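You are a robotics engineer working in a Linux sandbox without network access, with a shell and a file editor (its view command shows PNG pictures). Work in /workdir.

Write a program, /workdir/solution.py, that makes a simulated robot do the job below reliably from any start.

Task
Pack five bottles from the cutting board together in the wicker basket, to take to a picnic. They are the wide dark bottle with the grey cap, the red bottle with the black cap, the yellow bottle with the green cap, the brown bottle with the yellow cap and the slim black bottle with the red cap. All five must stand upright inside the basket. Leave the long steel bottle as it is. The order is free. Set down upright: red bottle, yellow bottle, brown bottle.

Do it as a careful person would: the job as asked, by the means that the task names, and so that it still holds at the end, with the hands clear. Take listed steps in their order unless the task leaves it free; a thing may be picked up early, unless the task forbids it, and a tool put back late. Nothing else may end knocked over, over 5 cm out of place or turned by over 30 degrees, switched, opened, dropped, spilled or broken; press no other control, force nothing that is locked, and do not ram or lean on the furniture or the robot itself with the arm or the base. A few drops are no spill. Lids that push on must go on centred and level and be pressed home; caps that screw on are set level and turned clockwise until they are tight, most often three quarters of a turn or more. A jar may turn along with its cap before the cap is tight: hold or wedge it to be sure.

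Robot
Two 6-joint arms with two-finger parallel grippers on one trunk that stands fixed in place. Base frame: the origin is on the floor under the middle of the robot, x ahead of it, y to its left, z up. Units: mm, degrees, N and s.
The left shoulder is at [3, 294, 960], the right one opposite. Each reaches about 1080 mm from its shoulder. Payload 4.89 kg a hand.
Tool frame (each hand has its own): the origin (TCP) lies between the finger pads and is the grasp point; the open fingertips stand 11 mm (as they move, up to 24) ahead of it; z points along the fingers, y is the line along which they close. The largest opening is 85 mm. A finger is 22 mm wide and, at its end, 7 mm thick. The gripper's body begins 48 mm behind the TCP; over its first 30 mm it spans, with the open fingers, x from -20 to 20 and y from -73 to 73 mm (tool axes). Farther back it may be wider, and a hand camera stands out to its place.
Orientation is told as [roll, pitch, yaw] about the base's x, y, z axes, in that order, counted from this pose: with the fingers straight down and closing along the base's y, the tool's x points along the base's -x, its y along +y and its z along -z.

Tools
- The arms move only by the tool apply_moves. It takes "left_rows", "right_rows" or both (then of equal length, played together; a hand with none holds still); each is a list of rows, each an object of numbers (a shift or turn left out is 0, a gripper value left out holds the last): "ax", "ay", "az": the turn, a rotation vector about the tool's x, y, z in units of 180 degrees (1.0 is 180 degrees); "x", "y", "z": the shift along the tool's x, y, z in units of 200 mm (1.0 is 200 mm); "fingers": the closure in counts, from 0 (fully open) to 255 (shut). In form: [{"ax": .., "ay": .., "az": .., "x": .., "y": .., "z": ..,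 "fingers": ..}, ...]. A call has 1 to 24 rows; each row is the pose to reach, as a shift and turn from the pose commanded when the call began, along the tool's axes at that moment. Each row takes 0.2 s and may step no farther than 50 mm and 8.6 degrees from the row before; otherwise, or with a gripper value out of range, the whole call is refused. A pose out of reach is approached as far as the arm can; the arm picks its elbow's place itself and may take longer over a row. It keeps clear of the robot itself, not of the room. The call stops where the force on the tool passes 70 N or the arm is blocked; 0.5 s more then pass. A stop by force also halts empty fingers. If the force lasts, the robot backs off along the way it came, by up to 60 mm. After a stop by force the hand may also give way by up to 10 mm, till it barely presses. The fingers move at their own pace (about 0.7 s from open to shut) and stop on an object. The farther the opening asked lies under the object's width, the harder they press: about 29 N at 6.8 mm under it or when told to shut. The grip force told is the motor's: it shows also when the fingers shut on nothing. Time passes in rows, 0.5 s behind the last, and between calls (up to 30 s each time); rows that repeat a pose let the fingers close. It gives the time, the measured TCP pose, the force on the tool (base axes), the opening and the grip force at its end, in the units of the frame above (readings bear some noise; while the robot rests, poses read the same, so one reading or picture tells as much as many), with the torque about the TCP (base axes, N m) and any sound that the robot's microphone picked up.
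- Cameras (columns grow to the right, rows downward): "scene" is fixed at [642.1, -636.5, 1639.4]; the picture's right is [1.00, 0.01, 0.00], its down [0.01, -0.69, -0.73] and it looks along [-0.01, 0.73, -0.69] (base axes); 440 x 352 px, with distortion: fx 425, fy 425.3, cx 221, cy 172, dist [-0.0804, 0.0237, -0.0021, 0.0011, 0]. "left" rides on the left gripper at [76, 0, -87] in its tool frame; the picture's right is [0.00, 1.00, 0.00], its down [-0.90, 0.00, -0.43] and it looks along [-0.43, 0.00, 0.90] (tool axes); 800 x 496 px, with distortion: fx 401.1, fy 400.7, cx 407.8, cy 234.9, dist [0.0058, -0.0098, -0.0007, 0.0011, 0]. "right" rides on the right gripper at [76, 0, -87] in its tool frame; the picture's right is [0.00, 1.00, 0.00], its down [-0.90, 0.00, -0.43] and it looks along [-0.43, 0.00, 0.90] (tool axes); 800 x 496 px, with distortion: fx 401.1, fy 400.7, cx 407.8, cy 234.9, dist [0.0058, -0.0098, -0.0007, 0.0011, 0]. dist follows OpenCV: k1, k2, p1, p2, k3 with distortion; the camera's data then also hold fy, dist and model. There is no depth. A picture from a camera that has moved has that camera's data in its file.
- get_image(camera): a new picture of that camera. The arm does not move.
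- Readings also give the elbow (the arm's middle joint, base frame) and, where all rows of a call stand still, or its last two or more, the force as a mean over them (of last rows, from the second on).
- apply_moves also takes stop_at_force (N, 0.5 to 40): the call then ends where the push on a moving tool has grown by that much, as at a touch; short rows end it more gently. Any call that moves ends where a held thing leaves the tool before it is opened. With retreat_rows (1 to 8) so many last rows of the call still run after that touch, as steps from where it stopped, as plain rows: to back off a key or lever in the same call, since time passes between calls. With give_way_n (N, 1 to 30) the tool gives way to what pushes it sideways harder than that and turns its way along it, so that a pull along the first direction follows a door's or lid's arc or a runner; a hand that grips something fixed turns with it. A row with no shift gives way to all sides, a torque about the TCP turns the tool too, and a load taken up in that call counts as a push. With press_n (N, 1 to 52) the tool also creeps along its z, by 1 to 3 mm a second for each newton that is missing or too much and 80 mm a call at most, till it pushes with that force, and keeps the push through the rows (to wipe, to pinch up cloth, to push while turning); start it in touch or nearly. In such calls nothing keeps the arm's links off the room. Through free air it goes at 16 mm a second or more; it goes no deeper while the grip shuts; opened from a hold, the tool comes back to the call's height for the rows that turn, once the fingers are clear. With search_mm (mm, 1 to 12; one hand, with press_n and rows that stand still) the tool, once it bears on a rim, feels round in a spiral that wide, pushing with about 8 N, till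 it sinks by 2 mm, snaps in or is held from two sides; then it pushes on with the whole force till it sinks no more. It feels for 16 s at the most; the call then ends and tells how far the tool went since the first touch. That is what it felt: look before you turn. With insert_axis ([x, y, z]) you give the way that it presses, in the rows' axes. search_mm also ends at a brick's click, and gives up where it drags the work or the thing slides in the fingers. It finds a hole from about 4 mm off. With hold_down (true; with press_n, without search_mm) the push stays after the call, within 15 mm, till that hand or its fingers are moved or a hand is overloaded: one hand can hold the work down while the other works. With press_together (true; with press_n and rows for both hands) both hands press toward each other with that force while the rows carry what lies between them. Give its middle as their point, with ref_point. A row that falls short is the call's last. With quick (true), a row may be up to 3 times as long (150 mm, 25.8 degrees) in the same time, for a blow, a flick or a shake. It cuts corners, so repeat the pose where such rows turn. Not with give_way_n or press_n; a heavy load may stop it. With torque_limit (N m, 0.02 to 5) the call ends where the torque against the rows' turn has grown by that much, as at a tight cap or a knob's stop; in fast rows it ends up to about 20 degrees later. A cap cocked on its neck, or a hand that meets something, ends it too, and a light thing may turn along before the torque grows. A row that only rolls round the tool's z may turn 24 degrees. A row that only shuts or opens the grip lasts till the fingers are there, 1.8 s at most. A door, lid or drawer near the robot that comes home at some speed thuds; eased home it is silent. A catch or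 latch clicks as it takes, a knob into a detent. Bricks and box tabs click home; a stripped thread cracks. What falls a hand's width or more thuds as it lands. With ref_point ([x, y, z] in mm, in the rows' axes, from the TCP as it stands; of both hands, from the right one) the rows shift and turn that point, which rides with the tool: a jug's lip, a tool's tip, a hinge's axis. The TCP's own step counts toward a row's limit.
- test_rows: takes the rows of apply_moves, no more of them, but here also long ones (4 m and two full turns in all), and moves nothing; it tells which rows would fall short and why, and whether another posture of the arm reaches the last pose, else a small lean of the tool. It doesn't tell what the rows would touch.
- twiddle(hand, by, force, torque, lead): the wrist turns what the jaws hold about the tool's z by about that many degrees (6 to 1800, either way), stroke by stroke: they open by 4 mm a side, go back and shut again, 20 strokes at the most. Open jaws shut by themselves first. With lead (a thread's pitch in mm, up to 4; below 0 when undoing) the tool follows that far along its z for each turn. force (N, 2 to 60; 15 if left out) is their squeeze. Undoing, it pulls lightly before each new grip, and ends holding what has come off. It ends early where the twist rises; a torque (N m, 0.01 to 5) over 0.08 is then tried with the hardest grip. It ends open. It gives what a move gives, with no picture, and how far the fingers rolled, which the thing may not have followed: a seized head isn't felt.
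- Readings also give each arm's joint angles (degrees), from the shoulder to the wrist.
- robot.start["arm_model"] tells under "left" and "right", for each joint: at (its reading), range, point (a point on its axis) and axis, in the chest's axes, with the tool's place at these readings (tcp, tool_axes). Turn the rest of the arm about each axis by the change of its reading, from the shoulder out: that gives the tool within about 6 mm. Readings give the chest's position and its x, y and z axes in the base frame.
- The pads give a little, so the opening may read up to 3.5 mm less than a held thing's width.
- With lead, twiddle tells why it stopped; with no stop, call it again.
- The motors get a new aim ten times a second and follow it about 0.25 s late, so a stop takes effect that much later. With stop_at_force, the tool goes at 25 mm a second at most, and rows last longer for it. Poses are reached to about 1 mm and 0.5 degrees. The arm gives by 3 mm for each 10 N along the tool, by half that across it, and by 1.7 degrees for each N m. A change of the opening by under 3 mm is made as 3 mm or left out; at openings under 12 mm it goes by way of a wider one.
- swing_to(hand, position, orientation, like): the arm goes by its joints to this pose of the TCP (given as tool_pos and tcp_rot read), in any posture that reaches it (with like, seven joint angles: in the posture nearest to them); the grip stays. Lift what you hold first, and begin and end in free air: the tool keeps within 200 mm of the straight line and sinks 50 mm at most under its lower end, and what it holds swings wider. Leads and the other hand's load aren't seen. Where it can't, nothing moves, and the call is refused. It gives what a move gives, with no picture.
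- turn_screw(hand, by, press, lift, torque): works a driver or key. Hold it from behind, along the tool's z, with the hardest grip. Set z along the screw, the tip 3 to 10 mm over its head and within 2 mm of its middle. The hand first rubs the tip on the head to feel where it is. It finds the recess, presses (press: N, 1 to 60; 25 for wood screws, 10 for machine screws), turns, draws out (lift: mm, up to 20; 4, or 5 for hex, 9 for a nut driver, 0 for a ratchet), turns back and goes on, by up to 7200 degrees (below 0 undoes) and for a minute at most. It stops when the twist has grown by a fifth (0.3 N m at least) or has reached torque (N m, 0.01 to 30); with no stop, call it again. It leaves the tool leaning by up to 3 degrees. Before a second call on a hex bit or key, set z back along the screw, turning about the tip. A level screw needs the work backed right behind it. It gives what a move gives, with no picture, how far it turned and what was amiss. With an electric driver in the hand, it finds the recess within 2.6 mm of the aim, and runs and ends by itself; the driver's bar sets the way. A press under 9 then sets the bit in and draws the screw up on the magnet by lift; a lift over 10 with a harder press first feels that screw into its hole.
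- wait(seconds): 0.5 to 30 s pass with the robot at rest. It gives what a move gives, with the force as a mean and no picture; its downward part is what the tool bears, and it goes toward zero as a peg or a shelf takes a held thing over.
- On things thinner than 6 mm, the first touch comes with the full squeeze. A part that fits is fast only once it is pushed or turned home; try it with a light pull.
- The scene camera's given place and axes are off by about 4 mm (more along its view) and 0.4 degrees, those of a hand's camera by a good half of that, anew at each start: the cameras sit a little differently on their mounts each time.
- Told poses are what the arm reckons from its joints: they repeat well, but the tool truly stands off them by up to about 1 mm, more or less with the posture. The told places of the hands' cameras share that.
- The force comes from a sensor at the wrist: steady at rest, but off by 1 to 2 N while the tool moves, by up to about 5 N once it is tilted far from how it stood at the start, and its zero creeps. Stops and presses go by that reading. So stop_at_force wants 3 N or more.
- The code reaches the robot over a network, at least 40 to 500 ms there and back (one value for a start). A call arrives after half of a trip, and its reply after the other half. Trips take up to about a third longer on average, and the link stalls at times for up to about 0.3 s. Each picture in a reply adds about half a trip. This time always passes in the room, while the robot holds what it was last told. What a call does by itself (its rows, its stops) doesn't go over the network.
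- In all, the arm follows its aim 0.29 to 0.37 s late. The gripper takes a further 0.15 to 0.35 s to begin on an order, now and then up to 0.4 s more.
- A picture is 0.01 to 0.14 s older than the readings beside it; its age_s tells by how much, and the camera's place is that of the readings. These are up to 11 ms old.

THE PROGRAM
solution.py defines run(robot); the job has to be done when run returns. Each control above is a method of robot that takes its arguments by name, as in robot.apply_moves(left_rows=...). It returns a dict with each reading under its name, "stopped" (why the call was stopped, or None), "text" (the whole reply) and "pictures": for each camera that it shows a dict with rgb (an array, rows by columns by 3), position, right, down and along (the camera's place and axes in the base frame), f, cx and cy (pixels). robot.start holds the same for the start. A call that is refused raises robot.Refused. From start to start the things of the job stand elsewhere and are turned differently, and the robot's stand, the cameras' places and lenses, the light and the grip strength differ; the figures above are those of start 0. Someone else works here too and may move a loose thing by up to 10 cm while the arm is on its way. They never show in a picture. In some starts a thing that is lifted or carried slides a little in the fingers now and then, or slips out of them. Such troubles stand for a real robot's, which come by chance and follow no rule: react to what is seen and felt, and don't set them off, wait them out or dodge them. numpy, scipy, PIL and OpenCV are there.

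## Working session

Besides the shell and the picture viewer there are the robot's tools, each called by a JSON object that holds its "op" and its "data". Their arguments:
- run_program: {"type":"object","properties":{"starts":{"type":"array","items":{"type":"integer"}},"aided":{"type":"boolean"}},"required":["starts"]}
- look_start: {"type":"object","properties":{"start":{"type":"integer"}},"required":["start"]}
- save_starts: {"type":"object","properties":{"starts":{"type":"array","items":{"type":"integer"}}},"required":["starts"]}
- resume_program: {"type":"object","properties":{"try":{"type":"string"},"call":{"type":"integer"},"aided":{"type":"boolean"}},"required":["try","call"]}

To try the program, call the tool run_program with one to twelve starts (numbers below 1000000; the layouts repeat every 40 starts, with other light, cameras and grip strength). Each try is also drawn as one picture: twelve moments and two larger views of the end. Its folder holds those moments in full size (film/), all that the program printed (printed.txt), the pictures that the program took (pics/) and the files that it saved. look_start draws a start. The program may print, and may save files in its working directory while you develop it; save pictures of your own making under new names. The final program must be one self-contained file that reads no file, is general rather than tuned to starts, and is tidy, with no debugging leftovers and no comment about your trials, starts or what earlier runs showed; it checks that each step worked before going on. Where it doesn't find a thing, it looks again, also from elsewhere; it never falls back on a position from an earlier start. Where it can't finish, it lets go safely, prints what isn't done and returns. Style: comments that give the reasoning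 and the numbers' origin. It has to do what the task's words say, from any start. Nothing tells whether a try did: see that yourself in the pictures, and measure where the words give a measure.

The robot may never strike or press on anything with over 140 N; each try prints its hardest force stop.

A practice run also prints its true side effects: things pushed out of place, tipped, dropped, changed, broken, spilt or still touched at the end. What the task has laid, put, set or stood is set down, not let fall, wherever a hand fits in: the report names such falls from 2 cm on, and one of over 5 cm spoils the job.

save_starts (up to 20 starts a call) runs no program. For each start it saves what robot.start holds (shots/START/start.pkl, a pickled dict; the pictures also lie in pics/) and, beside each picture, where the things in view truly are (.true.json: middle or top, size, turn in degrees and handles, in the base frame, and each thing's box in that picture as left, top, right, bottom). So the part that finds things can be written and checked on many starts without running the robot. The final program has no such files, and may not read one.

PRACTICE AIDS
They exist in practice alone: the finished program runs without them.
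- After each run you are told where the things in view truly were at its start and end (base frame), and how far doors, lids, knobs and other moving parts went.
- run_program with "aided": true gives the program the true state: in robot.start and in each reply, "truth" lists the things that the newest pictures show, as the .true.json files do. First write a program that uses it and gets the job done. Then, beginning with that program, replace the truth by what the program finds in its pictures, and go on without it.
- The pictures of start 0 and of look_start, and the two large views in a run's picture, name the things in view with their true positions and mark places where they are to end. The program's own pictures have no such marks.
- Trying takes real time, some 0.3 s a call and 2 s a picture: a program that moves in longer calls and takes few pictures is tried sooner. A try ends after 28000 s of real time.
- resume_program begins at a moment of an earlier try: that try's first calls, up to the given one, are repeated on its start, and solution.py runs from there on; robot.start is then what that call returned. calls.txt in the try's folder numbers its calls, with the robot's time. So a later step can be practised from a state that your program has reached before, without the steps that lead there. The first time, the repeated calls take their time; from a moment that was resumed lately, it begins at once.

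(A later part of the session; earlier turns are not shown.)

```bash
cd /workdir && cat src/e_job.py
```

```text
# ======================================================================================================================
# The job
# ======================================================================================================================

PARKED = Pose(np.array([300.0, 230.0, 1300.0]), FINGERS_DOWN)  # the left hand: short of the fridge, out of the way
# Poses to look from, as (x, y, z, azimuth, tilt). They are over 200 mm above the caps, where the whole board fits into
# the picture. The first ones are in the base frame, to find the board; the lookouts' x and y count from its middle, and
# lie far enough apart that what one bottle hides from one of them shows from another.
FIRST_LOOKS = [(600, -160, 1370, 45, 47), (600, -160, 1370, 10, 47), (560, -100, 1370, 75, 47)]
LOOKOUTS = [(-190, -180, 1390, 50, 47), (-110, -250, 1390, 70, 48), (-250, -140, 1390, 35, 48),
            (-140, -60, 1360, 50, 35)]
ROUNDS = 50  # six do the job when nothing goes wrong
TRIES = 7  # so often the same thing may go wrong before it is given up


class Setback(Exception):
    """The round has to be given up; the text says why."""


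def lookout(row, origin=(0, 0)):
    return Pose(np.add(row[:3], [*origin, 0.0]), hand_axes(*np.array(row[3:], float)))


class Job:
    """What is known of the room, and the steps that change it."""

    def __init__(self, robot):
        self.robot, self.hand = robot, Hand(robot, "right")
        self.offsets = []  # finger_offset() of every picture
        self.views = []  # of the last survey
        self.board = self.basket = self.steel = None
        self.room, self.bottles = [], {}  # the bottles by kind, without the one in the hand
        self.held = self.taken_at = None  # that one in the tool frame, and the hand's pose when it took it
        self.set_down = set()  # kinds that stand as the hand left them, and did not fall there
        self.tried_grips, self.setbacks = [], []

    def others(self, kind):
        return [bottle for bottle in self.bottles.values() if bottle.kind is not kind]

    def obstacles(self, *but):
        things = [*self.room, self.basket, self.steel, *self.bottles.values()]
        return [thing for thing in things if thing and thing not in but]

    def packed(self):
        """The bottles that stand in the basket."""
        return [bottle for bottle in self.bottles.values() if self.basket.holds(bottle) and not bottle.fallen]

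    def finished(self):
        """The kinds that stand in the basket and were set down there."""
        return [bottle.kind for bottle in self.packed() if bottle.kind in self.set_down]

    # ---- Going places

    def follow(self, route, speed, opening=None, but_last=False, after_each=lambda: None):
        """Go along a route leg by leg, checking after each that the hand got there and still has its bottle."""
        if route is None:
            raise Setback("there is no free way")
        for pose in route.poses[:-1] if but_last else route.poses:
            arrived = self.hand.move(pose, speed, opening)
            self.check_hold()
            if not arrived:
                raise Setback("the arm was stopped on its way")
            after_each()

    def way_to(self, goal):
        return free_route(self.hand.pose, goal, FULL_OPENING, self.obstacles())

    def travel(self, goal, opening=FULL_OPENING):
        self.follow(self.way_to(goal), FREE_SPEED, opening)

    def carry(self, goal, **options):
        route = carry_route(self.hand.pose, goal, self.held, self.board, self.basket, self.obstacles())
        self.follow(route, CARRY_SPEED, **options)

    def rise(self, height):
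        """Straight up, by that height or as much of it as the arm reaches."""
        rises = [rise for rise in range(0, height + 1, 5) if reachable(self.hand.pose.shifted(rise * UP), -3)]
        self.hand.move(self.hand.pose.shifted(max(rises, default=0) * UP), CARRY_SPEED)

    # ---- Looking and checking

    def look(self):
        """A new view, with the camera's place corrected by what all pictures so far show of the fingers."""
        view = View(self.robot.get_image(camera="right")["pictures"]["right"], self.hand.pose, self.hand.width)
        self.offsets.append(finger_offset(view))
        view.position -= np.median(self.offsets) * self.hand.pose.R[:, 1]
        return view

    def get_ready(self):
        """Park the left hand and find the board, which tells where the rest of the kitchen is."""
        Hand(self.robot, "left").move(PARKED)
        views = []
        for row in FIRST_LOOKS:
            self.hand.swing(lookout(row))
            views.append(self.look())
            self.board, score = find_board(views, lookout(row).p)
            if score > 0.12:  # a quarter of the best there is: much of its edge is hidden by what stands on it
                self.room = room_blocks(self.board)
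                return
        raise Setback("the cutting board is not to be seen")

    def survey(self):
        """Find the basket and the bottles.

        While all goes well, it is enough to see each cap where it is expected. At first, at the end, and once anything
        has gone wrong, all lookouts are used and every bottle's whole pose is checked.
        """
        thorough = self.setbacks or len(self.finished()) == len(KINDS)
        self.views, confirmed, basket = [], {}, None
        # After each setback the lookouts shift by 30 mm in a new direction (the golden angle never repeats).
        aside = 30 * heading(137.5 * len(self.setbacks))[:2] * bool(self.setbacks)
        for row in LOOKOUTS:
            self.travel(lookout(row, self.board + aside))
            self.views.append(self.look())
            fit, score, seen = find_basket(self.views, self.board)
            if score > RIM_MATCH and seen > 0.6:  # over half of the rim fixes its length, width and turn
                basket = fit
            for kind, bottle in self.bottles.items():
                if not bottle.fallen and not confirmed.get(kind):
                    confirmed[kind] = confirm(self.views[-1], bottle, self.others(kind))
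            if basket and not thorough and all(map(confirmed.get, KINDS)):
                self.basket, self.bottles = basket, {kind: basket.stand(confirmed[kind]) for kind in KINDS}
                return
        if not basket:
            raise Setback("the basket is not to be seen")
        self.bottles, steel = find_bottles(self.views, self.board, basket, confirmed)
        self.basket, self.steel = basket, Block.around(steel, 10)  # it mirrors the room, so its outline is less sure
        self.set_down -= {kind for kind, bottle in self.bottles.items() if bottle.fallen}

    def sight_again(self, view, bottle, reach):
        """Like confirm(), also for a fallen bottle, whose pose takes the survey's views besides the close one."""
        others = self.others(bottle.kind)
        if not bottle.fallen:
            return confirm(view, bottle, others, reach)
        views = [seen.among([self.basket, *others]) for seen in (view, *self.views)]
        # The close view counts three times, as it is about three times as fine.
        fit, score = fit_pose([*views, views[0], views[0]], bottle, self.basket, others, reach / 16)
        return score > FAIR_MATCH - 0.1 and fit

    def check_basket(self, view):
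        """The basket as a close view shows it. With under a seventh of the rim in sight, the view proves nothing."""
        # With this trust, a shift of 5 mm has to raise the score by 0.05.
        basket, score, seen = refit_basket([view.among(self.bottles.values())], self.basket, trust=0.002)
        if score < RIM_GONE and seen > 0.15:
            raise Setback("the basket is no longer where it was")
        return basket

    def check_hold(self):
        """The fingers close in when a bottle is gone; 8 mm is over twice what the pads give."""
        if self.held and (self.hand.width < held_width(self.held) - 8 or "left the tool" in str(self.hand.stopped)):
            lost, self.held = self.hand.pose.carry(self.held), None
            self.bottles[lost.kind] = self.basket.stand(lost)  # a place to keep off until the survey has found it
            raise Setback(f"the {lost.kind.name} slipped out of the fingers")

    def check_slide(self):
        """A bottle that has used up half its grip is taken afresh rather than over the others.

        Once for each bottle is enough: the carrying heights allow for any slide. Over the basket, down is the best way.
        """
        bottle = self.hand.pose.carry(self.held)
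        why = f"the {bottle.kind.name} has slid to the fingertips"
        if why not in self.setbacks and not self.basket.holds(bottle):
            if slide_in_hand(self.look(), bottle) > MOST_SLIDE / 2:
                raise Setback(why)

    # ---- Choosing the next move

    def hover_over(self, bottle, grip):
        """A pose to look at the bottle from before the grip, or None: drawn back, and over all the caps if it can be."""
        grasp = grip.on(bottle)
        height = max(other.top[2] for other in self.bottles.values()) + 35  # the fingertips lead the TCP by up to 24
        home = unit((SHOULDER - grasp.p) * [1, 1, 0])
        backs = [grasp.shifted(nearer * home - back * grasp.R[:, 2])
                 for nearer in (0, 30, 60) for back in range(60, 200, 20)]
        hovers = stack([back.shifted(max(height - back.p[2], 0) * UP) for back in backs[:7]] + backs)
        room = clearances(hovers, hand_points(grip.opening(bottle.kind)), self.obstacles()).min(-1)
        good = np.flatnonzero(reachable(hovers, 3) & (room > 12))  # the lesser margin of free_route()
        return hovers.at(good[0]) if len(good) else None

    def way_down(self, hover, bottle, grip):
        return free_route(hover, grip.on(bottle), grip.opening(bottle.kind), self.obstacles())

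    def rehearse(self, bottle, grip, axes, xy, level):
        """Try a whole move on the model. Gives the route of the carrying, or None if any part has no free way."""
        grasp = grip.on(bottle)
        held = grasp.relative(bottle)
        hover = self.hover_over(bottle, grip)
        return (hover and self.way_down(hover, bottle, grip) and self.way_to(hover) and carry_route(
            grasp, holding(held, axes, xy, BOARD_Z + level), held, self.board, self.basket, self.obstacles(bottle)))

    def tries(self, plan):
        """How often this grip was tried. Each try adds to its cost, so that one which fails gives way to another."""
        return self.tried_grips.count(plan.pick.label(plan.bottle.kind))

    def choose_step(self, waiting):
        """The best step that can be carried out, or None. Rehearsing takes time, so it is kept to the cheapest few."""
        packed = [bottle for bottle in self.packed() if bottle not in waiting]
        steps = possible_steps(waiting, packed, self.board, self.basket, self.obstacles(*waiting))
        best, least, rehearsed = None, np.inf, []
        for step in sorted(steps, key=lambda step: step.cost):
            if step.cost > least - 0.02 or best and len(rehearsed) > 14:
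                break
            kind = step.bottle.kind
            if rehearsed.count(step.pick.label(kind)) < 2:
                rehearsed.append(step.pick.label(kind))
                place = self.basket.world(step.places[kind])
                route = self.rehearse(step.bottle, step.pick, step.drop.axes, place, OVER_RIM)
                # The route's true cost takes the place of the estimate.
                cost = step.cost - step.way_in + HARM_WEIGHT * route.cost + 0.03 * self.tries(step) if route else np.inf
                if cost < least:
                    best, least = step, cost
        return best

    def choose_rescue(self, bottles, most=np.inf):
        """The best rescue under that cost for the first of these bottles that has one, or None."""
        for bottle in bottles:
            plans = possible_rescues(bottle, self.board, self.basket, self.obstacles(bottle))
            plans = [plan for plan in plans if plan.cost < most]
            rehearsed = []
            for plan in sorted(plans, key=lambda plan: plan.cost + 0.3 * self.tries(plan)):
                if rehearsed.count(plan.pick.label(bottle.kind)) < 3 and len(rehearsed) < 40:
                    rehearsed.append(plan.pick.label(bottle.kind))
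                    if self.rehearse(bottle, plan.pick, plan.drop.on(plan.target).R, plan.target.middle, LOW):
                        return plan
        return None

    def next_to_pack(self):
        """The bottles from which the next step may choose."""
        packed = self.packed()
        # One that fell into the basket and stands is taken up again and set down in its proper place.
        loose = [bottle for bottle in packed if bottle.kind not in self.set_down]
        if loose:
            return loose[:1]
        # If the packed ones leave the rest less room than the pictures' error, the one most in the way is moved.
        if packed and best_gap(packed, self.basket) < 2:
            return [max(packed, key=lambda bottle: best_gap([b for b in packed if b is not bottle], self.basket))]
        return [bottle for bottle in self.bottles.values() if bottle not in packed and not bottle.fallen]

    # ---- Handling a bottle

    def pick(self, bottle, grip):
        """Take hold of a bottle. Things may be moved while the arm is on its way, so it looks twice more."""
        kind, opening = bottle.kind, grip.opening(bottle.kind)
        self.tried_grips.append(grip.label(kind))
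        self.travel(self.hover_over(bottle, grip), opening)
        view = self.look()
        self.check_basket(view)
        for other in self.others(kind):
            # The neighbours that the hand comes near: its half width and a bottle's diameter.
            if np.linalg.norm(other.top - bottle.top) < 130 and not (other.fallen or self.basket.holds(other)):
                if self.sight_again(view, other, 12) is False:
                    raise Setback(f"the {other.kind.name} is no longer where it was")
        bottle = self.sight_again(view, bottle, 12)
        if not bottle:
            raise Setback(f"the {kind.name} is no longer where it was")
        self.bottles[kind] = bottle

        # The last leg goes by feel; 8 N is well over the force sensor's error while moving.
        self.follow(self.way_down(self.hand.pose, bottle, grip), CARRY_SPEED, but_last=True)
        last_stop = self.hand.pose
        arrived = self.hand.move(grip.on(bottle), FEEL_SPEED, stop_at_force=8)
        seen = arrived and (bottle if bottle.fallen else confirm(self.look(), bottle, reach=6))
        if seen is not False:  # None only means that the fingers hide it
            bottle = seen or bottle
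            self.hand.settle(grip.on(bottle))
            self.hand.grip(0)
            if -4.5 < self.hand.width - grip.width(kind) < 2.5:  # the pads give by up to 3.5 mm
                self.held, self.taken_at = self.hand.pose.relative(bottle), self.hand.pose
                self.held.top[1] = 0  # the jaws have centred it
                self.set_down.discard(kind)
                del self.bottles[kind]
                return
            self.hand.grip(opening)
        self.hand.move(last_stop, CARRY_SPEED)
        raise Setback(f"the {kind.name} was not between the fingers")

    def lower(self, goal):
        """Lower the held bottle straight down by feel. True if it has come to rest on the floor that the goal expects.

        A touch at the expected height is that floor. One elsewhere has to come twice at the same height, since a brush
        against the wall or a neighbour gives way; it is still the floor if a slide in the fingers accounts for it.
        """
        self.hand.settle(Pose(np.array([*goal.p[:2], self.hand.pose.p[2]]), goal.R))
        last_touch = 0.0
        for _ in range(6):
            # The forces are just over the sensor's error. The slow part, from 22 mm over to 10 under, fills one call.
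            if self.hand.pose.p[2] > goal.p[2] + 25:
                self.hand.move(goal.shifted(22 * UP), FEEL_SPEED, stop_at_force=5)
            else:
                self.hand.move(goal.shifted(-10 * UP), TOUCH_SPEED, stop_at_force=4)
            self.check_hold()
            if self.hand.stopped:
                touch = self.hand.pose.p[2] - goal.p[2]
                if abs(touch - last_touch) < 2:
                    return touch < MOST_SLIDE + 5
                last_touch = touch
        return False

    def let_go(self):
        """Open no wider than needed, and rise until the fingertips are over the tallest cap."""
        bottle = self.hand.pose.carry(self.held)
        self.hand.grip(min(held_width(self.held) + TIGHT, FULL_OPENING))
        self.held, self.bottles[bottle.kind] = None, bottle if bottle.fallen else self.basket.stand(bottle)
        self.set_down.add(bottle.kind)
        self.rise(85)

    def put_back(self):
        """Set the held bottle down where it came from, or, with no way back there, where it is."""
        with suppress(Setback):
            self.carry(self.taken_at.shifted(LOW * UP))
        with suppress(Setback):
            if self.held:
                middle = self.hand.pose.carry(self.held).middle
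                self.lower(holding(self.held, self.hand.pose.R, middle, self.basket.floor(middle)))
                self.let_go()

    def follow_basket(self, basket):
        """Take a new place for the basket; the bottles in it go along."""
        for bottle in self.packed():
            place = basket.world(self.basket.local(bottle.top))
            self.bottles[bottle.kind] = Bottle.standing(bottle.kind, place, BASKET_FLOOR_Z)
        self.basket = basket

    def pack(self, step):
        """Put one bottle into the basket. If it catches on something, lift it, look again and correct the aim."""
        kind, places, axes = step.bottle.kind, step.places, step.drop.axes
        self.pick(step.bottle, step.pick)
        for _ in range(4):
            above = holding(self.held, axes, self.basket.world(places[kind]), BOARD_Z + OVER_RIM)
            self.carry(above, after_each=self.check_slide)
            # From here the rim and the packed caps are seen at half the survey's distance, and so twice as well.
            view = self.look()
            view.hide(self.hand.pose.carry(self.held).surface())
            self.follow_basket(self.check_basket(view))
            for bottle in self.packed():
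                self.bottles[bottle.kind] = self.sight_again(view, bottle, 4.5) or bottle
            _, places = widen_gaps(places, {b.kind: self.basket.local(b.top) for b in self.packed()})
            if self.lower(holding(self.held, axes, self.basket.world(places[kind]), BASKET_FLOOR_Z)):
                return self.let_go()
        raise Setback(f"the {kind.name} does not go down to the basket's floor")

    def rescue(self, plan):
        """Move a bottle to the pose on the board that the plan names."""
        self.pick(plan.bottle, plan.pick)
        goal = holding(self.held, plan.drop.on(plan.target).R, plan.target.middle, BOARD_Z)
        self.carry(goal.shifted(LOW * UP))
        if not self.lower(goal):
            raise Setback(f"the {plan.bottle.kind.name} does not go down to the board")
        self.let_go()

    def clear_basket(self, fallen):
        """Take out a bottle that has fallen over in the basket, or, if that would help, first a neighbour of it."""
        plan, emptied = self.choose_rescue(fallen), copy.copy(self)
        emptied.bottles = {kind: bottle for kind, bottle in self.bottles.items() if bottle not in self.packed()}
        if not plan and emptied.choose_rescue(fallen):
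            plan = self.choose_rescue(sorted(self.packed(), key=lambda bottle: bottle.distance(fallen[0].middle)))
        if not plan:
            raise Setback(f"the {fallen[0].kind.name} has fallen over in the basket, out of the fingers' reach")
        self.rescue(plan)

    # ---- The rounds

    def advance(self):
        """Make one move. A fallen bottle that is hard to get at waits until the others have been packed out of its way."""
        fallen = [bottle for bottle in self.bottles.values() if bottle.fallen]
        if any(map(self.basket.holds, fallen)):
            self.clear_basket(list(filter(self.basket.holds, fallen)))
        elif plan := self.choose_rescue(fallen, most=1.5):  # at most about two moves with room to spare
            self.rescue(plan)
        elif step := self.choose_step(self.next_to_pack()):
            self.pack(step)
        elif plan := self.choose_rescue(fallen):
            self.rescue(plan)
        else:
            raise Setback("no bottle is in sight that can be taken without touching something")

    def work(self):
        """Survey and move until a survey shows the job done. Every round ends with the hand empty and raised."""
        self.get_ready()
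        for _ in range(ROUNDS):
            try:
                self.survey()
                if len(self.finished()) == len(KINDS):
                    return
                self.advance()
            except (Setback, self.robot.Refused) as why:
                if self.held:
                    self.put_back()
                self.rise(60)
                self.setbacks.append(str(why))
                if self.setbacks.count(str(why)) == TRIES:
                    raise
                print(f"Looking again: {why}.")


def run(robot):
    job = Job(robot)
    try:
        job.work()
    except (Setback, robot.Refused) as why:
        print(f"Stopping: {why}.")
    missing = [kind.name for kind in KINDS if kind not in job.finished()]
    print("Not packed: " + ", ".join(missing) + "." if missing else "All five bottles stand in the basket.")
```

```bash
cd /workdir && cat src/a_geometry.py src/d_hand.py
```

```text
"""Pack five bottles from the cutting board upright into the wicker basket.

The five fit with only about 7 mm between them and to the wall, which leaves no room for a finger beside their bodies,
so each is held by its cap. The right arm does the work: the fridge beside the board is in the left arm's way.

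The job runs in rounds, and each round starts from what the hand camera shows at that moment:
  1. Survey: find the basket and the bottles, and so check what the last round did.
  2. Plan: choose the arrangement, the order and the grips together, and try the whole move on a model of the room.
  3. Act: look again from close by, grip, carry low, lower until the floor is felt, let go.
Whatever goes otherwise than planned ends the round. A bottle that has fallen over is stood up on the board again.

Lengths are in mm and angles in degrees, in the robot's base frame unless a comment says otherwise.
"""

import copy
import functools
import itertools
from contextlib import suppress
from dataclasses import dataclass
from typing import NamedTuple

import cv2
import numpy as np
from scipy.ndimage import maximum_filter, uniform_filter
from scipy.optimize import minimize
from scipy.sparse.csgraph import dijkstra
from scipy.spatial.transform import Rotation

# ======================================================================================================================
# The things: their measured sizes and shapes. Where they stand is found in the pictures.
# ======================================================================================================================

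UP = np.array([0.0, 0.0, 1.0])
BOARD_Z = 934.0  # top of the cutting board; the cameras give no depth, so places are found at known heights
BOARD_HALF = np.array([200.0, 202.0])
FRIDGE_GAP = 48.0  # from the board's left edge to the fridge: 58 mm, less 10 for the error in the board's place
BASKET_FLOOR_Z = BOARD_Z + 5
RIM_Z = BOARD_Z + 97  # middle of the round cane that forms the basket's rim
RIM_RADIUS = 5.2
BASKET_HALF = np.array([92.3, 67.5])  # the clear opening inside the rim
BASKET_CORNER = 26.0  # radius of the opening's corners


def unit(v):
    return v / np.linalg.norm(v, axis=-1, keepdims=True)


def heading(degrees):
    """Level unit vectors, counted from the x axis toward the y axis."""
    a = np.radians(degrees)
    return np.stack([np.cos(a), np.sin(a), np.zeros_like(a)], -1)


def rounded_box(points, half, corner=0.0, middle=(0, 0, 0)):
    """Distance from a rectangle or box with rounded corners; negative inside, as are all distances here."""
    beyond = [np.abs(points[..., i] - middle[i]) - (half[i] - corner) for i in range(len(half))]
    outside = np.sqrt(sum(np.maximum(b, 0) ** 2 for b in beyond))
    return outside + np.minimum(functools.reduce(np.maximum, beyond), 0) - corner


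class Kind:
    """One of the bottles: its colours and its outline, as (radius, height) from the foot up to the top of the cap."""

    def __init__(self, name, body_colour, cap_colour, outline):
        self.name, self.body_colour, self.cap_colour = name, body_colour, cap_colour
        self.outline = np.array(outline, float)
        self.radius = self.outline[0, 0]
        self.cap_radius, self.height = self.outline[-1]
        self.cap_height = self.height - self.outline[-2, 1]
        # The fingertips reach up to 16 mm past the gripped point; from this depth they end just above the shoulder.
        self.grip_depth = min(10.0, self.cap_height - 10)
        # At a smaller lean its middle is still over its foot (taken as 0.9 of the radius), and it rights itself.
        self.tipping_lean = np.degrees(np.arctan(1.8 * self.radius / self.height))

    def radius_at(self, height):
        return np.interp(height, self.outline[:, 1], self.outline[:, 0])

    def distances(self):
        """Distance from the bottle's skin, tabled in half millimetres over the radius and the height from -80 mm."""
        radius, height = np.meshgrid(np.arange(0, 120, 0.5), np.arange(-80, 320, 0.5), indexing="ij")
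        inside = (radius <= self.radius_at(height)) & (height >= 0) & (height <= self.height)
        away = [cv2.distanceTransform(m.astype(np.uint8), cv2.DIST_L2, 5) for m in (~inside, inside)]
        return (away[0] - away[1]) / 2


# The colours name entries of COLOURS. The red bottle's black cap shines grey from above, hence "dull".
GREENS = Kind("wide dark bottle", "violet", "grey",
              [(37, 0), (37, 106), (35, 115), (28, 126), (29.5, 130), (29.5, 146)])
SOY = Kind("slim black bottle", "black", "red", [(28, 0), (28, 108), (24, 128), (13, 157), (15.7, 160), (15.7, 180)])
LEMON = Kind("yellow bottle", "yellow", "green", [(25, 0), (25, 82), (22, 97), (13, 117), (15.7, 120), (15.7, 140)])
SESAME = Kind("brown bottle", "brown", "yellow", [(24, 0), (24, 90), (21, 106), (13, 127), (15.7, 130), (15.7, 150)])
HOT = Kind("red bottle", "red", "dull", [(22, 0), (22, 90), (19.5, 106), (13, 127), (15.7, 130), (15.7, 150)])
KINDS = (GREENS, SOY, LEMON, SESAME, HOT)  # the five to pack, widest first
STEEL = Kind("steel bottle", "dull", "black", [(35, 0), (35, 188), (31, 201), (24, 208), (26, 210), (26, 235)])


@dataclass(eq=False)
class Bottle:
    """A bottle in some pose: the middle of its cap's top, and the unit vector from its foot to there."""

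    kind: Kind
    top: np.ndarray
    axis: np.ndarray

    @classmethod
    def standing(cls, kind, xy, floor):
        return cls(kind, np.array([xy[0], xy[1], floor + kind.height]), UP)

    @property
    def foot(self):
        return self.top - self.kind.height * self.axis

    @property
    def middle(self):
        return self.top - self.kind.height / 2 * self.axis

    @property
    def lean(self):
        return np.degrees(np.arccos(np.clip(self.axis[2], -1, 1)))

    @property
    def fallen(self):
        """Lying, or propped on something: 8 degrees is half the lean at which the slim ones tip."""
        return self.lean > 8

    @property
    def lowest(self):
        """Height of its lowest point."""
        radii, heights = self.kind.outline.T
        rise = self.axis[..., 2:]
        return self.foot[..., 2] + (heights * rise - radii * np.sqrt(np.maximum(1 - rise ** 2, 0))).min(-1)

    def distance(self, points):
        offset = points - self.foot
        height = offset @ self.axis
        radius = np.sqrt(np.maximum(np.einsum("...i,...i", offset, offset) - height ** 2, 0))
        table = self.kind.distances
        return table[np.minimum(2 * radius + 0.5, len(table) - 1).astype(int),
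                     np.clip(2 * height + 160.5, 0, table.shape[1] - 1).astype(int)]

    def spokes(self, count):
        """Unit vectors all round its axis."""
        side = unit(np.cross(self.axis, [0.6, 0.8, 0.0] if abs(self.axis[2]) > 0.5 else UP))
        return heading(np.arange(count) * 360 / count) @ np.array([side, np.cross(self.axis, side), self.axis])

    def surface(self):
        """Points on its skin, about 10 mm apart."""
        heights = np.linspace(0, self.kind.height, int(self.kind.height / 10))
        rings = self.kind.radius_at(heights)[:, None, None] * self.spokes(int(self.kind.radius / 1.5))
        return (self.foot + heights[:, None, None] * self.axis + rings).reshape(-1, 3)


@dataclass(eq=False)
class Basket:
    """The basket's middle (x, y) and the heading of its long side. "Local" places are along and across that side."""

    middle: np.ndarray
    yaw: float

    @property
    def axes(self):
        return heading(np.array([self.yaw, self.yaw + 90]))[:, :2]

    def local(self, points):
        return (points[..., :2] - self.middle) @ self.axes.T

    def world(self, local):
        return self.middle + local @ self.axes

    def depth_inside(self, points):
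        """How far inside the wall the points lie, seen from above."""
        return -rounded_box(self.local(points), BASKET_HALF, BASKET_CORNER)

    def floor(self, point):
        """Height of what lies under the point: the basket's floor or the board."""
        return BASKET_FLOOR_Z if self.depth_inside(point) > 0 else BOARD_Z

    def holds(self, bottle):
        """Judged by the bottle's lower end, since the cap of a leaning one may be on the other side of the rim."""
        return self.depth_inside(bottle.foot + bottle.kind.radius * bottle.axis) > 0

    def stand(self, bottle):
        """The bottle stood upright on what lies under its cap."""
        return Bottle.standing(bottle.kind, bottle.top, self.floor(bottle.top))

    def ring(self, beyond, count):
        """Places all round the basket, that far beyond the inner side of its wall."""
        local = heading((np.arange(count) + 0.5) * 360 / count)[:, :2] * (BASKET_HALF + beyond)
        for _ in range(8):
            local -= unit(local) * (rounded_box(local, BASKET_HALF, BASKET_CORNER) - beyond)[:, None]
        return self.world(local)

    def surface(self):
        """Points on its wall, about 10 mm apart."""
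        ring = self.ring(RIM_RADIUS, 72)
        return np.vstack([np.c_[ring, np.full(len(ring), z)] for z in np.arange(RIM_Z, BOARD_Z, -10)])

    def distance(self, points):
        """Distance from its wall, taken to be as thick as the rim all the way down."""
        aside = np.abs(self.depth_inside(points) + RIM_RADIUS) - RIM_RADIUS
        above = points[..., 2] - (RIM_Z + RIM_RADIUS)
        return np.hypot(np.maximum(aside, 0), np.maximum(above, 0)) + np.minimum(np.maximum(aside, above), 0)


@dataclass(eq=False)
class Block:
    """A box to keep out of, square to the base frame."""

    low: np.ndarray
    high: np.ndarray

    @classmethod
    def around(cls, thing, margin):
        return cls(thing.surface().min(0) - margin, thing.surface().max(0) + margin)

    def distance(self, points):
        return rounded_box(points, (self.high - self.low) / 2, middle=(self.low + self.high) / 2)


def room_blocks(board):
    """The kitchen round the board, measured from the board's middle, since the robot may stand anywhere before it."""
    def block(x, y, top):
        return Block(np.array([board[0] + x[0], board[1] + y[0], 0]), np.array([board[0] + x[1], board[1] + y[1], top]))

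    wall = BOARD_HALF[1] + FRIDGE_GAP
    return [block((-260, 600), (-1500, wall), BOARD_Z),  # the counter with the board
            block((-380, 600), (wall, 1500), 1900),  # the fridge
            block((130, 600), (-350, -210), BOARD_Z + 100),  # the spout of the tap
            block((230, 600), (-1500, wall), BOARD_Z + 170),  # what stands behind the board
            block((-260, 600), (-1500, -430), BOARD_Z + 170)]  # what stands beyond the sink


# ======================================================================================================================
# The right arm and its hand, as a model to try moves on. Most functions take whole arrays of poses.
# ======================================================================================================================

class Pose(NamedTuple):
    """The TCP's place p, and the tool's axes as the columns of R."""

    p: np.ndarray
    R: np.ndarray

    def at(self, index):
        return Pose(self.p[index], self.R[index])

    def shifted(self, by):
        return Pose(self.p + by, self.R)

    def carry(self, bottle):
        """A bottle given in the tool frame, in the base frame."""
        return Bottle(bottle.kind, self.p + self.R @ bottle.top, self.R @ bottle.axis)

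    def relative(self, bottle):
        """A bottle given in the base frame, in the tool frame."""
        return Bottle(bottle.kind, (bottle.top - self.p) @ self.R, bottle.axis @ self.R)


FINGERS_DOWN = np.diag([-1.0, 1.0, -1.0])  # the tool's axes where roll, pitch and yaw read 0


def hand_axes(azimuth, tilt):
    """Axes of a hand with level jaws, tilted from straight down toward the azimuth, its camera on the upper side."""
    ahead = heading(azimuth)
    sin, cos = (f(np.radians(tilt))[..., None] for f in (np.sin, np.cos))
    x, z = cos * ahead + sin * UP, sin * ahead - cos * UP
    return np.stack([x, np.cross(z, x), z], -1)


def turn_between(a, b):
    """The rotation vector from pose a to pose b, in a's axes."""
    return Rotation.from_matrix(a.R.T @ b.R).as_rotvec(degrees=True)


def tilting(a, b):
    """The smallest rotation that takes direction a to direction b."""
    normal = np.cross(a, b)
    return Rotation.from_rotvec(unit(normal + 1e-12) * np.arctan2(np.linalg.norm(normal), a @ b)).as_matrix()


def about_z(degrees):
    return np.stack([heading(degrees), heading(degrees + 90), 0 * heading(degrees) + UP], -1)


def blend(a, b, shares):
    """Poses at these shares of the straight way from a to b."""
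    turns = Rotation.from_rotvec(shares[:, None] * turn_between(a, b), degrees=True)
    return Pose(a.p + shares[:, None] * (b.p - a.p), a.R @ turns.as_matrix())


# Where the first two axes cross, and the distances between the further ones, as robot.start["arm_model"] gives them.
SHOULDER = np.array([60.0, -420.0, 960.0])
UPPER_ARM, FOREARM, WRIST_ASIDE, WRIST_AHEAD, TOOL_LENGTH = 425.0, 392.0, 134.0, 100.0, 242.1
LINK_RADIUS = 50.0  # the robot does not keep its links off the room, so the model has them as tubes this thick


def solve_arm(pose):
    """The joint angles for a pose, elbow up, and points along the links from the wrist to the elbow.

    The angles are in the order of the robot's seven readings, of which the third is always 0.
    """
    def dot(a, b):
        return np.einsum("...i,...i", a, b)

    x, z = pose.R[..., 0], pose.R[..., 2]
    wrist = pose.p - TOOL_LENGTH * z - SHOULDER
    # The arm folds in an upright plane that passes the wrist at a fixed distance.
    pan = np.arctan2(wrist[..., 1], wrist[..., 0]) - np.arcsin(
        WRIST_ASIDE / np.maximum(np.hypot(wrist[..., 0], wrist[..., 1]), WRIST_ASIDE))
    ahead, left = heading(np.degrees(pan)), heading(np.degrees(pan) + 90)
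    # The last link before the wrist lies along that plane, square to the tool; the two long links reach its other end.
    link = unit(np.cross(z, left) + 1e-9)
    knuckle = wrist - WRIST_AHEAD * link
    out, up = dot(knuckle, ahead), knuckle[..., 2]
    bend = np.arccos(np.clip((out ** 2 + up ** 2 - UPPER_ARM ** 2 - FOREARM ** 2) / (2 * UPPER_ARM * FOREARM), -1, 1))
    lift = np.arctan2(out, up) - np.arctan2(FOREARM * np.sin(bend), UPPER_ARM + FOREARM * np.cos(bend))
    pitch = lift + bend - np.arctan2(-link[..., 2], dot(link, ahead))
    swivel = np.arccos(np.clip(dot(z, left), -1, 1))
    roll = np.arctan2(dot(np.cross(x, link), z), -dot(link, x))
    joints = np.degrees(np.stack([pan, lift, 0 * pan, bend, pitch, swivel, roll], -1))
    elbow = UPPER_ARM * (np.sin(lift)[..., None] * ahead + np.cos(lift)[..., None] * UP)
    forearm_end = knuckle - WRIST_ASIDE * left
    chain = [wrist - 10 * z, knuckle + 15 * left, forearm_end - 20 * left, elbow]
    links = [a + s * (b - a) for a, b in zip(chain, chain[1:]) for s in np.linspace(0, 1, 6)]
    return joints, SHOULDER + np.stack(links, -2)


def reachable(pose, spare=0.0):
    """Whether the arm gets there in its working posture, with so many degrees to spare in each joint.

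    The limits are the joints' ranges, narrowed so that the elbow is never straight, the wrist's axes never fall in
    line (swivel 0 or 180) and the arm does not fold onto itself: there, straight moves would fall short.
    """
    joints = solve_arm(pose)[0]
    low = np.array([-100, -60, -90, 12, -10, 26, -169]) + spare
    high = np.array([100, 100, 90, 138, 208, 154, 171]) - spare * np.array([1, 1, 1, 1, 1, 1, 0.5])
    return ((joints > low) & (joints < high)).all(-1)


def box_skin(x, y, z):
    """Points on the faces of a box, at most 9 mm apart: closer than the rim, the thinnest obstacle, is thick."""
    sides = [np.linspace(a, b, int((b - a) / 9) + 2) for a, b in (x, y, z)]
    grid = np.stack(np.meshgrid(*sides, indexing="ij"), -1)
    skin = np.ones(grid.shape[:3], bool)
    skin[1:-1, 1:-1, 1:-1] = False
    return grid[skin]


def finger_boxes(opening):
    """The finger on the +y side as boxes in the tool frame: its tip, its pad and three parts of its linkage."""
    inner = opening / 2
    # It swings on a 57.5 mm link, which puts its tip 11 mm ahead of the TCP when open and 24 mm when shut.
    tip = 11 + np.sqrt(57.5 ** 2 - (inner - 5.7) ** 2) - 44
    return [((-11, 11), (inner, inner + 8), (tip - 8, tip)),
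            ((-12, 12), (inner, inner + 16), (tip - 38, tip - 8)),
            ((-14, 14), (inner + 4, inner + 32), (tip - 58, tip - 40)),
            ((-20, 20), (min(inner, 10), inner + 14), (-78, tip - 46)),
            ((-14, 14), (30, max(inner + 32, 68)), (-94, tip - 62))]


@functools.cache
def hand_points(opening):
    """The hand's skin in the tool frame: the fingers, the round body back to the wrist, and what stands out from it."""
    finger = np.vstack([box_skin(*box) for box in finger_boxes(opening)])
    rings = [radius * heading(np.arange(0, 360, 15)) + z * UP
             for radius, z in [(28, -80), (38, -90)] + [(41, z) for z in range(-105, -240, -20)]]
    return np.vstack([finger, finger * [1, -1, 1], *rings,
                      box_skin((-56, -48), (-22, 22), (-126, -72)),  # opposite the camera
                      box_skin((85, 103), (-24, 24), (-118, -74))])  # the camera's housing


def gauge(poses, points):
    """A function that tells for each pose how far a thing is from these points of the tool and from the arm."""
    cloud = poses.p[..., None, :] + points @ np.swapaxes(poses.R, -1, -2)
    links = solve_arm(poses)[1]
    return functools.cache(
        lambda thing: np.minimum(thing.distance(cloud).min(-1), thing.distance(links).min(-1) - LINK_RADIUS))


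def clearances(poses, points, obstacles):
    """Those distances, by pose and obstacle."""
    return np.stack(list(map(gauge(poses, points), obstacles)), -1)


# ======================================================================================================================
# Moving
# ======================================================================================================================

ROW_TIME, ROW_TURN, ROWS_PER_CALL = 0.2, 8.0, 24  # from apply_moves, whose limit is 8.6 degrees a row
FREE_SPEED = 200.0  # mm/s: 40 mm a row, of the 50 allowed
CARRY_SPEED = 75.0  # slow enough that a bottle hanging by its cap does not swing
FEEL_SPEED = 25.0  # the most that stop_at_force allows
TOUCH_SPEED = 7.5  # a stop comes 0.3 s late: that is 2 mm, which the arm's give turns into some 7 N


class Hand:
    """One hand, moved by poses in the base frame. It keeps the readings of the last reply."""

    def __init__(self, robot, side):
        self.robot, self.side = robot, side
        self.note(robot.start)

    def note(self, reply):
        turn = Rotation.from_euler("xyz", reply[f"{self.side}_tcp_rot"], degrees=True).as_matrix()
        self.pose = Pose(np.array(reply[f"{self.side}_tool_pos"]), turn @ FINGERS_DOWN)
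        self.width = reply[f"{self.side}_width"]
        self.stopped = reply.get("stopped")

    def play(self, poses, opening=None, **options):
        """One call with a row for each pose, in the rows' units: 200 mm, 180 degrees, 255 counts."""
        rows = []
        for pose in poses:
            shift, turn = (pose.p - self.pose.p) @ self.pose.R / 200, turn_between(self.pose, pose) / 180
            rows.append(dict(zip(("x", "y", "z", "ax", "ay", "az"), map(float, [*shift, *turn]))))
            if opening is not None:
                rows[-1]["fingers"] = round(255 * (1 - opening / FULL_OPENING))
        self.note(self.robot.apply_moves(**{f"{self.side}_rows": rows}, **options))

    def is_at(self, pose, mm, degrees):
        return np.linalg.norm(pose.p - self.pose.p) < mm and np.linalg.norm(turn_between(self.pose, pose)) < degrees

    def move(self, goal, speed=FREE_SPEED, opening=None, **options):
        """Go straight to the goal, in as many calls as it takes. False if the arm was stopped or fell short."""
        while True:
            steps = max(np.linalg.norm(goal.p - self.pose.p) / (speed * ROW_TIME),
                        np.linalg.norm(turn_between(self.pose, goal)) / (ROW_TURN * np.sqrt(speed / FREE_SPEED)))
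            # Free moves start and end gently, and so peak at 1.5 times their mean speed; feeling ones go evenly.
            eased = "stop_at_force" not in options
            rows = int(steps * (1.5 if eased else 1)) + 1
            calls = rows // (ROWS_PER_CALL - 1) + 1
            shares = np.linspace(0, 1, rows // calls + 2)[1:]
            if eased:
                shares = np.append(shares * shares * (3 - 2 * shares), 1)
            poses = [Pose(p, R) for p, R in zip(*blend(self.pose, goal, shares / calls))]
            self.play(poses, opening, **options)
            if self.stopped or not self.is_at(poses[-1], 8, 4):  # eight times the arm's usual error
                return False
            if calls == 1:
                return True

    def settle(self, goal):
        """Make up for a small error before a close fit, unless it is less than the arm can correct."""
        if not self.is_at(goal, 0.6, 0.3):
            self.move(goal, CARRY_SPEED)

    def grip(self, opening):
        """Move the fingers alone; such a row lasts until they are there."""
        self.play([self.pose], opening)

    def swing(self, pose):
        """Go to a pose by the joints, into the posture that solve_arm() describes."""
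        turn = Rotation.from_matrix(pose.R @ FINGERS_DOWN).as_euler("xyz", degrees=True)
        self.note(self.robot.swing_to(hand=self.side, position=pose.p.tolist(), orientation=turn.tolist(),
                                      like=solve_arm(pose)[0].tolist()))
```

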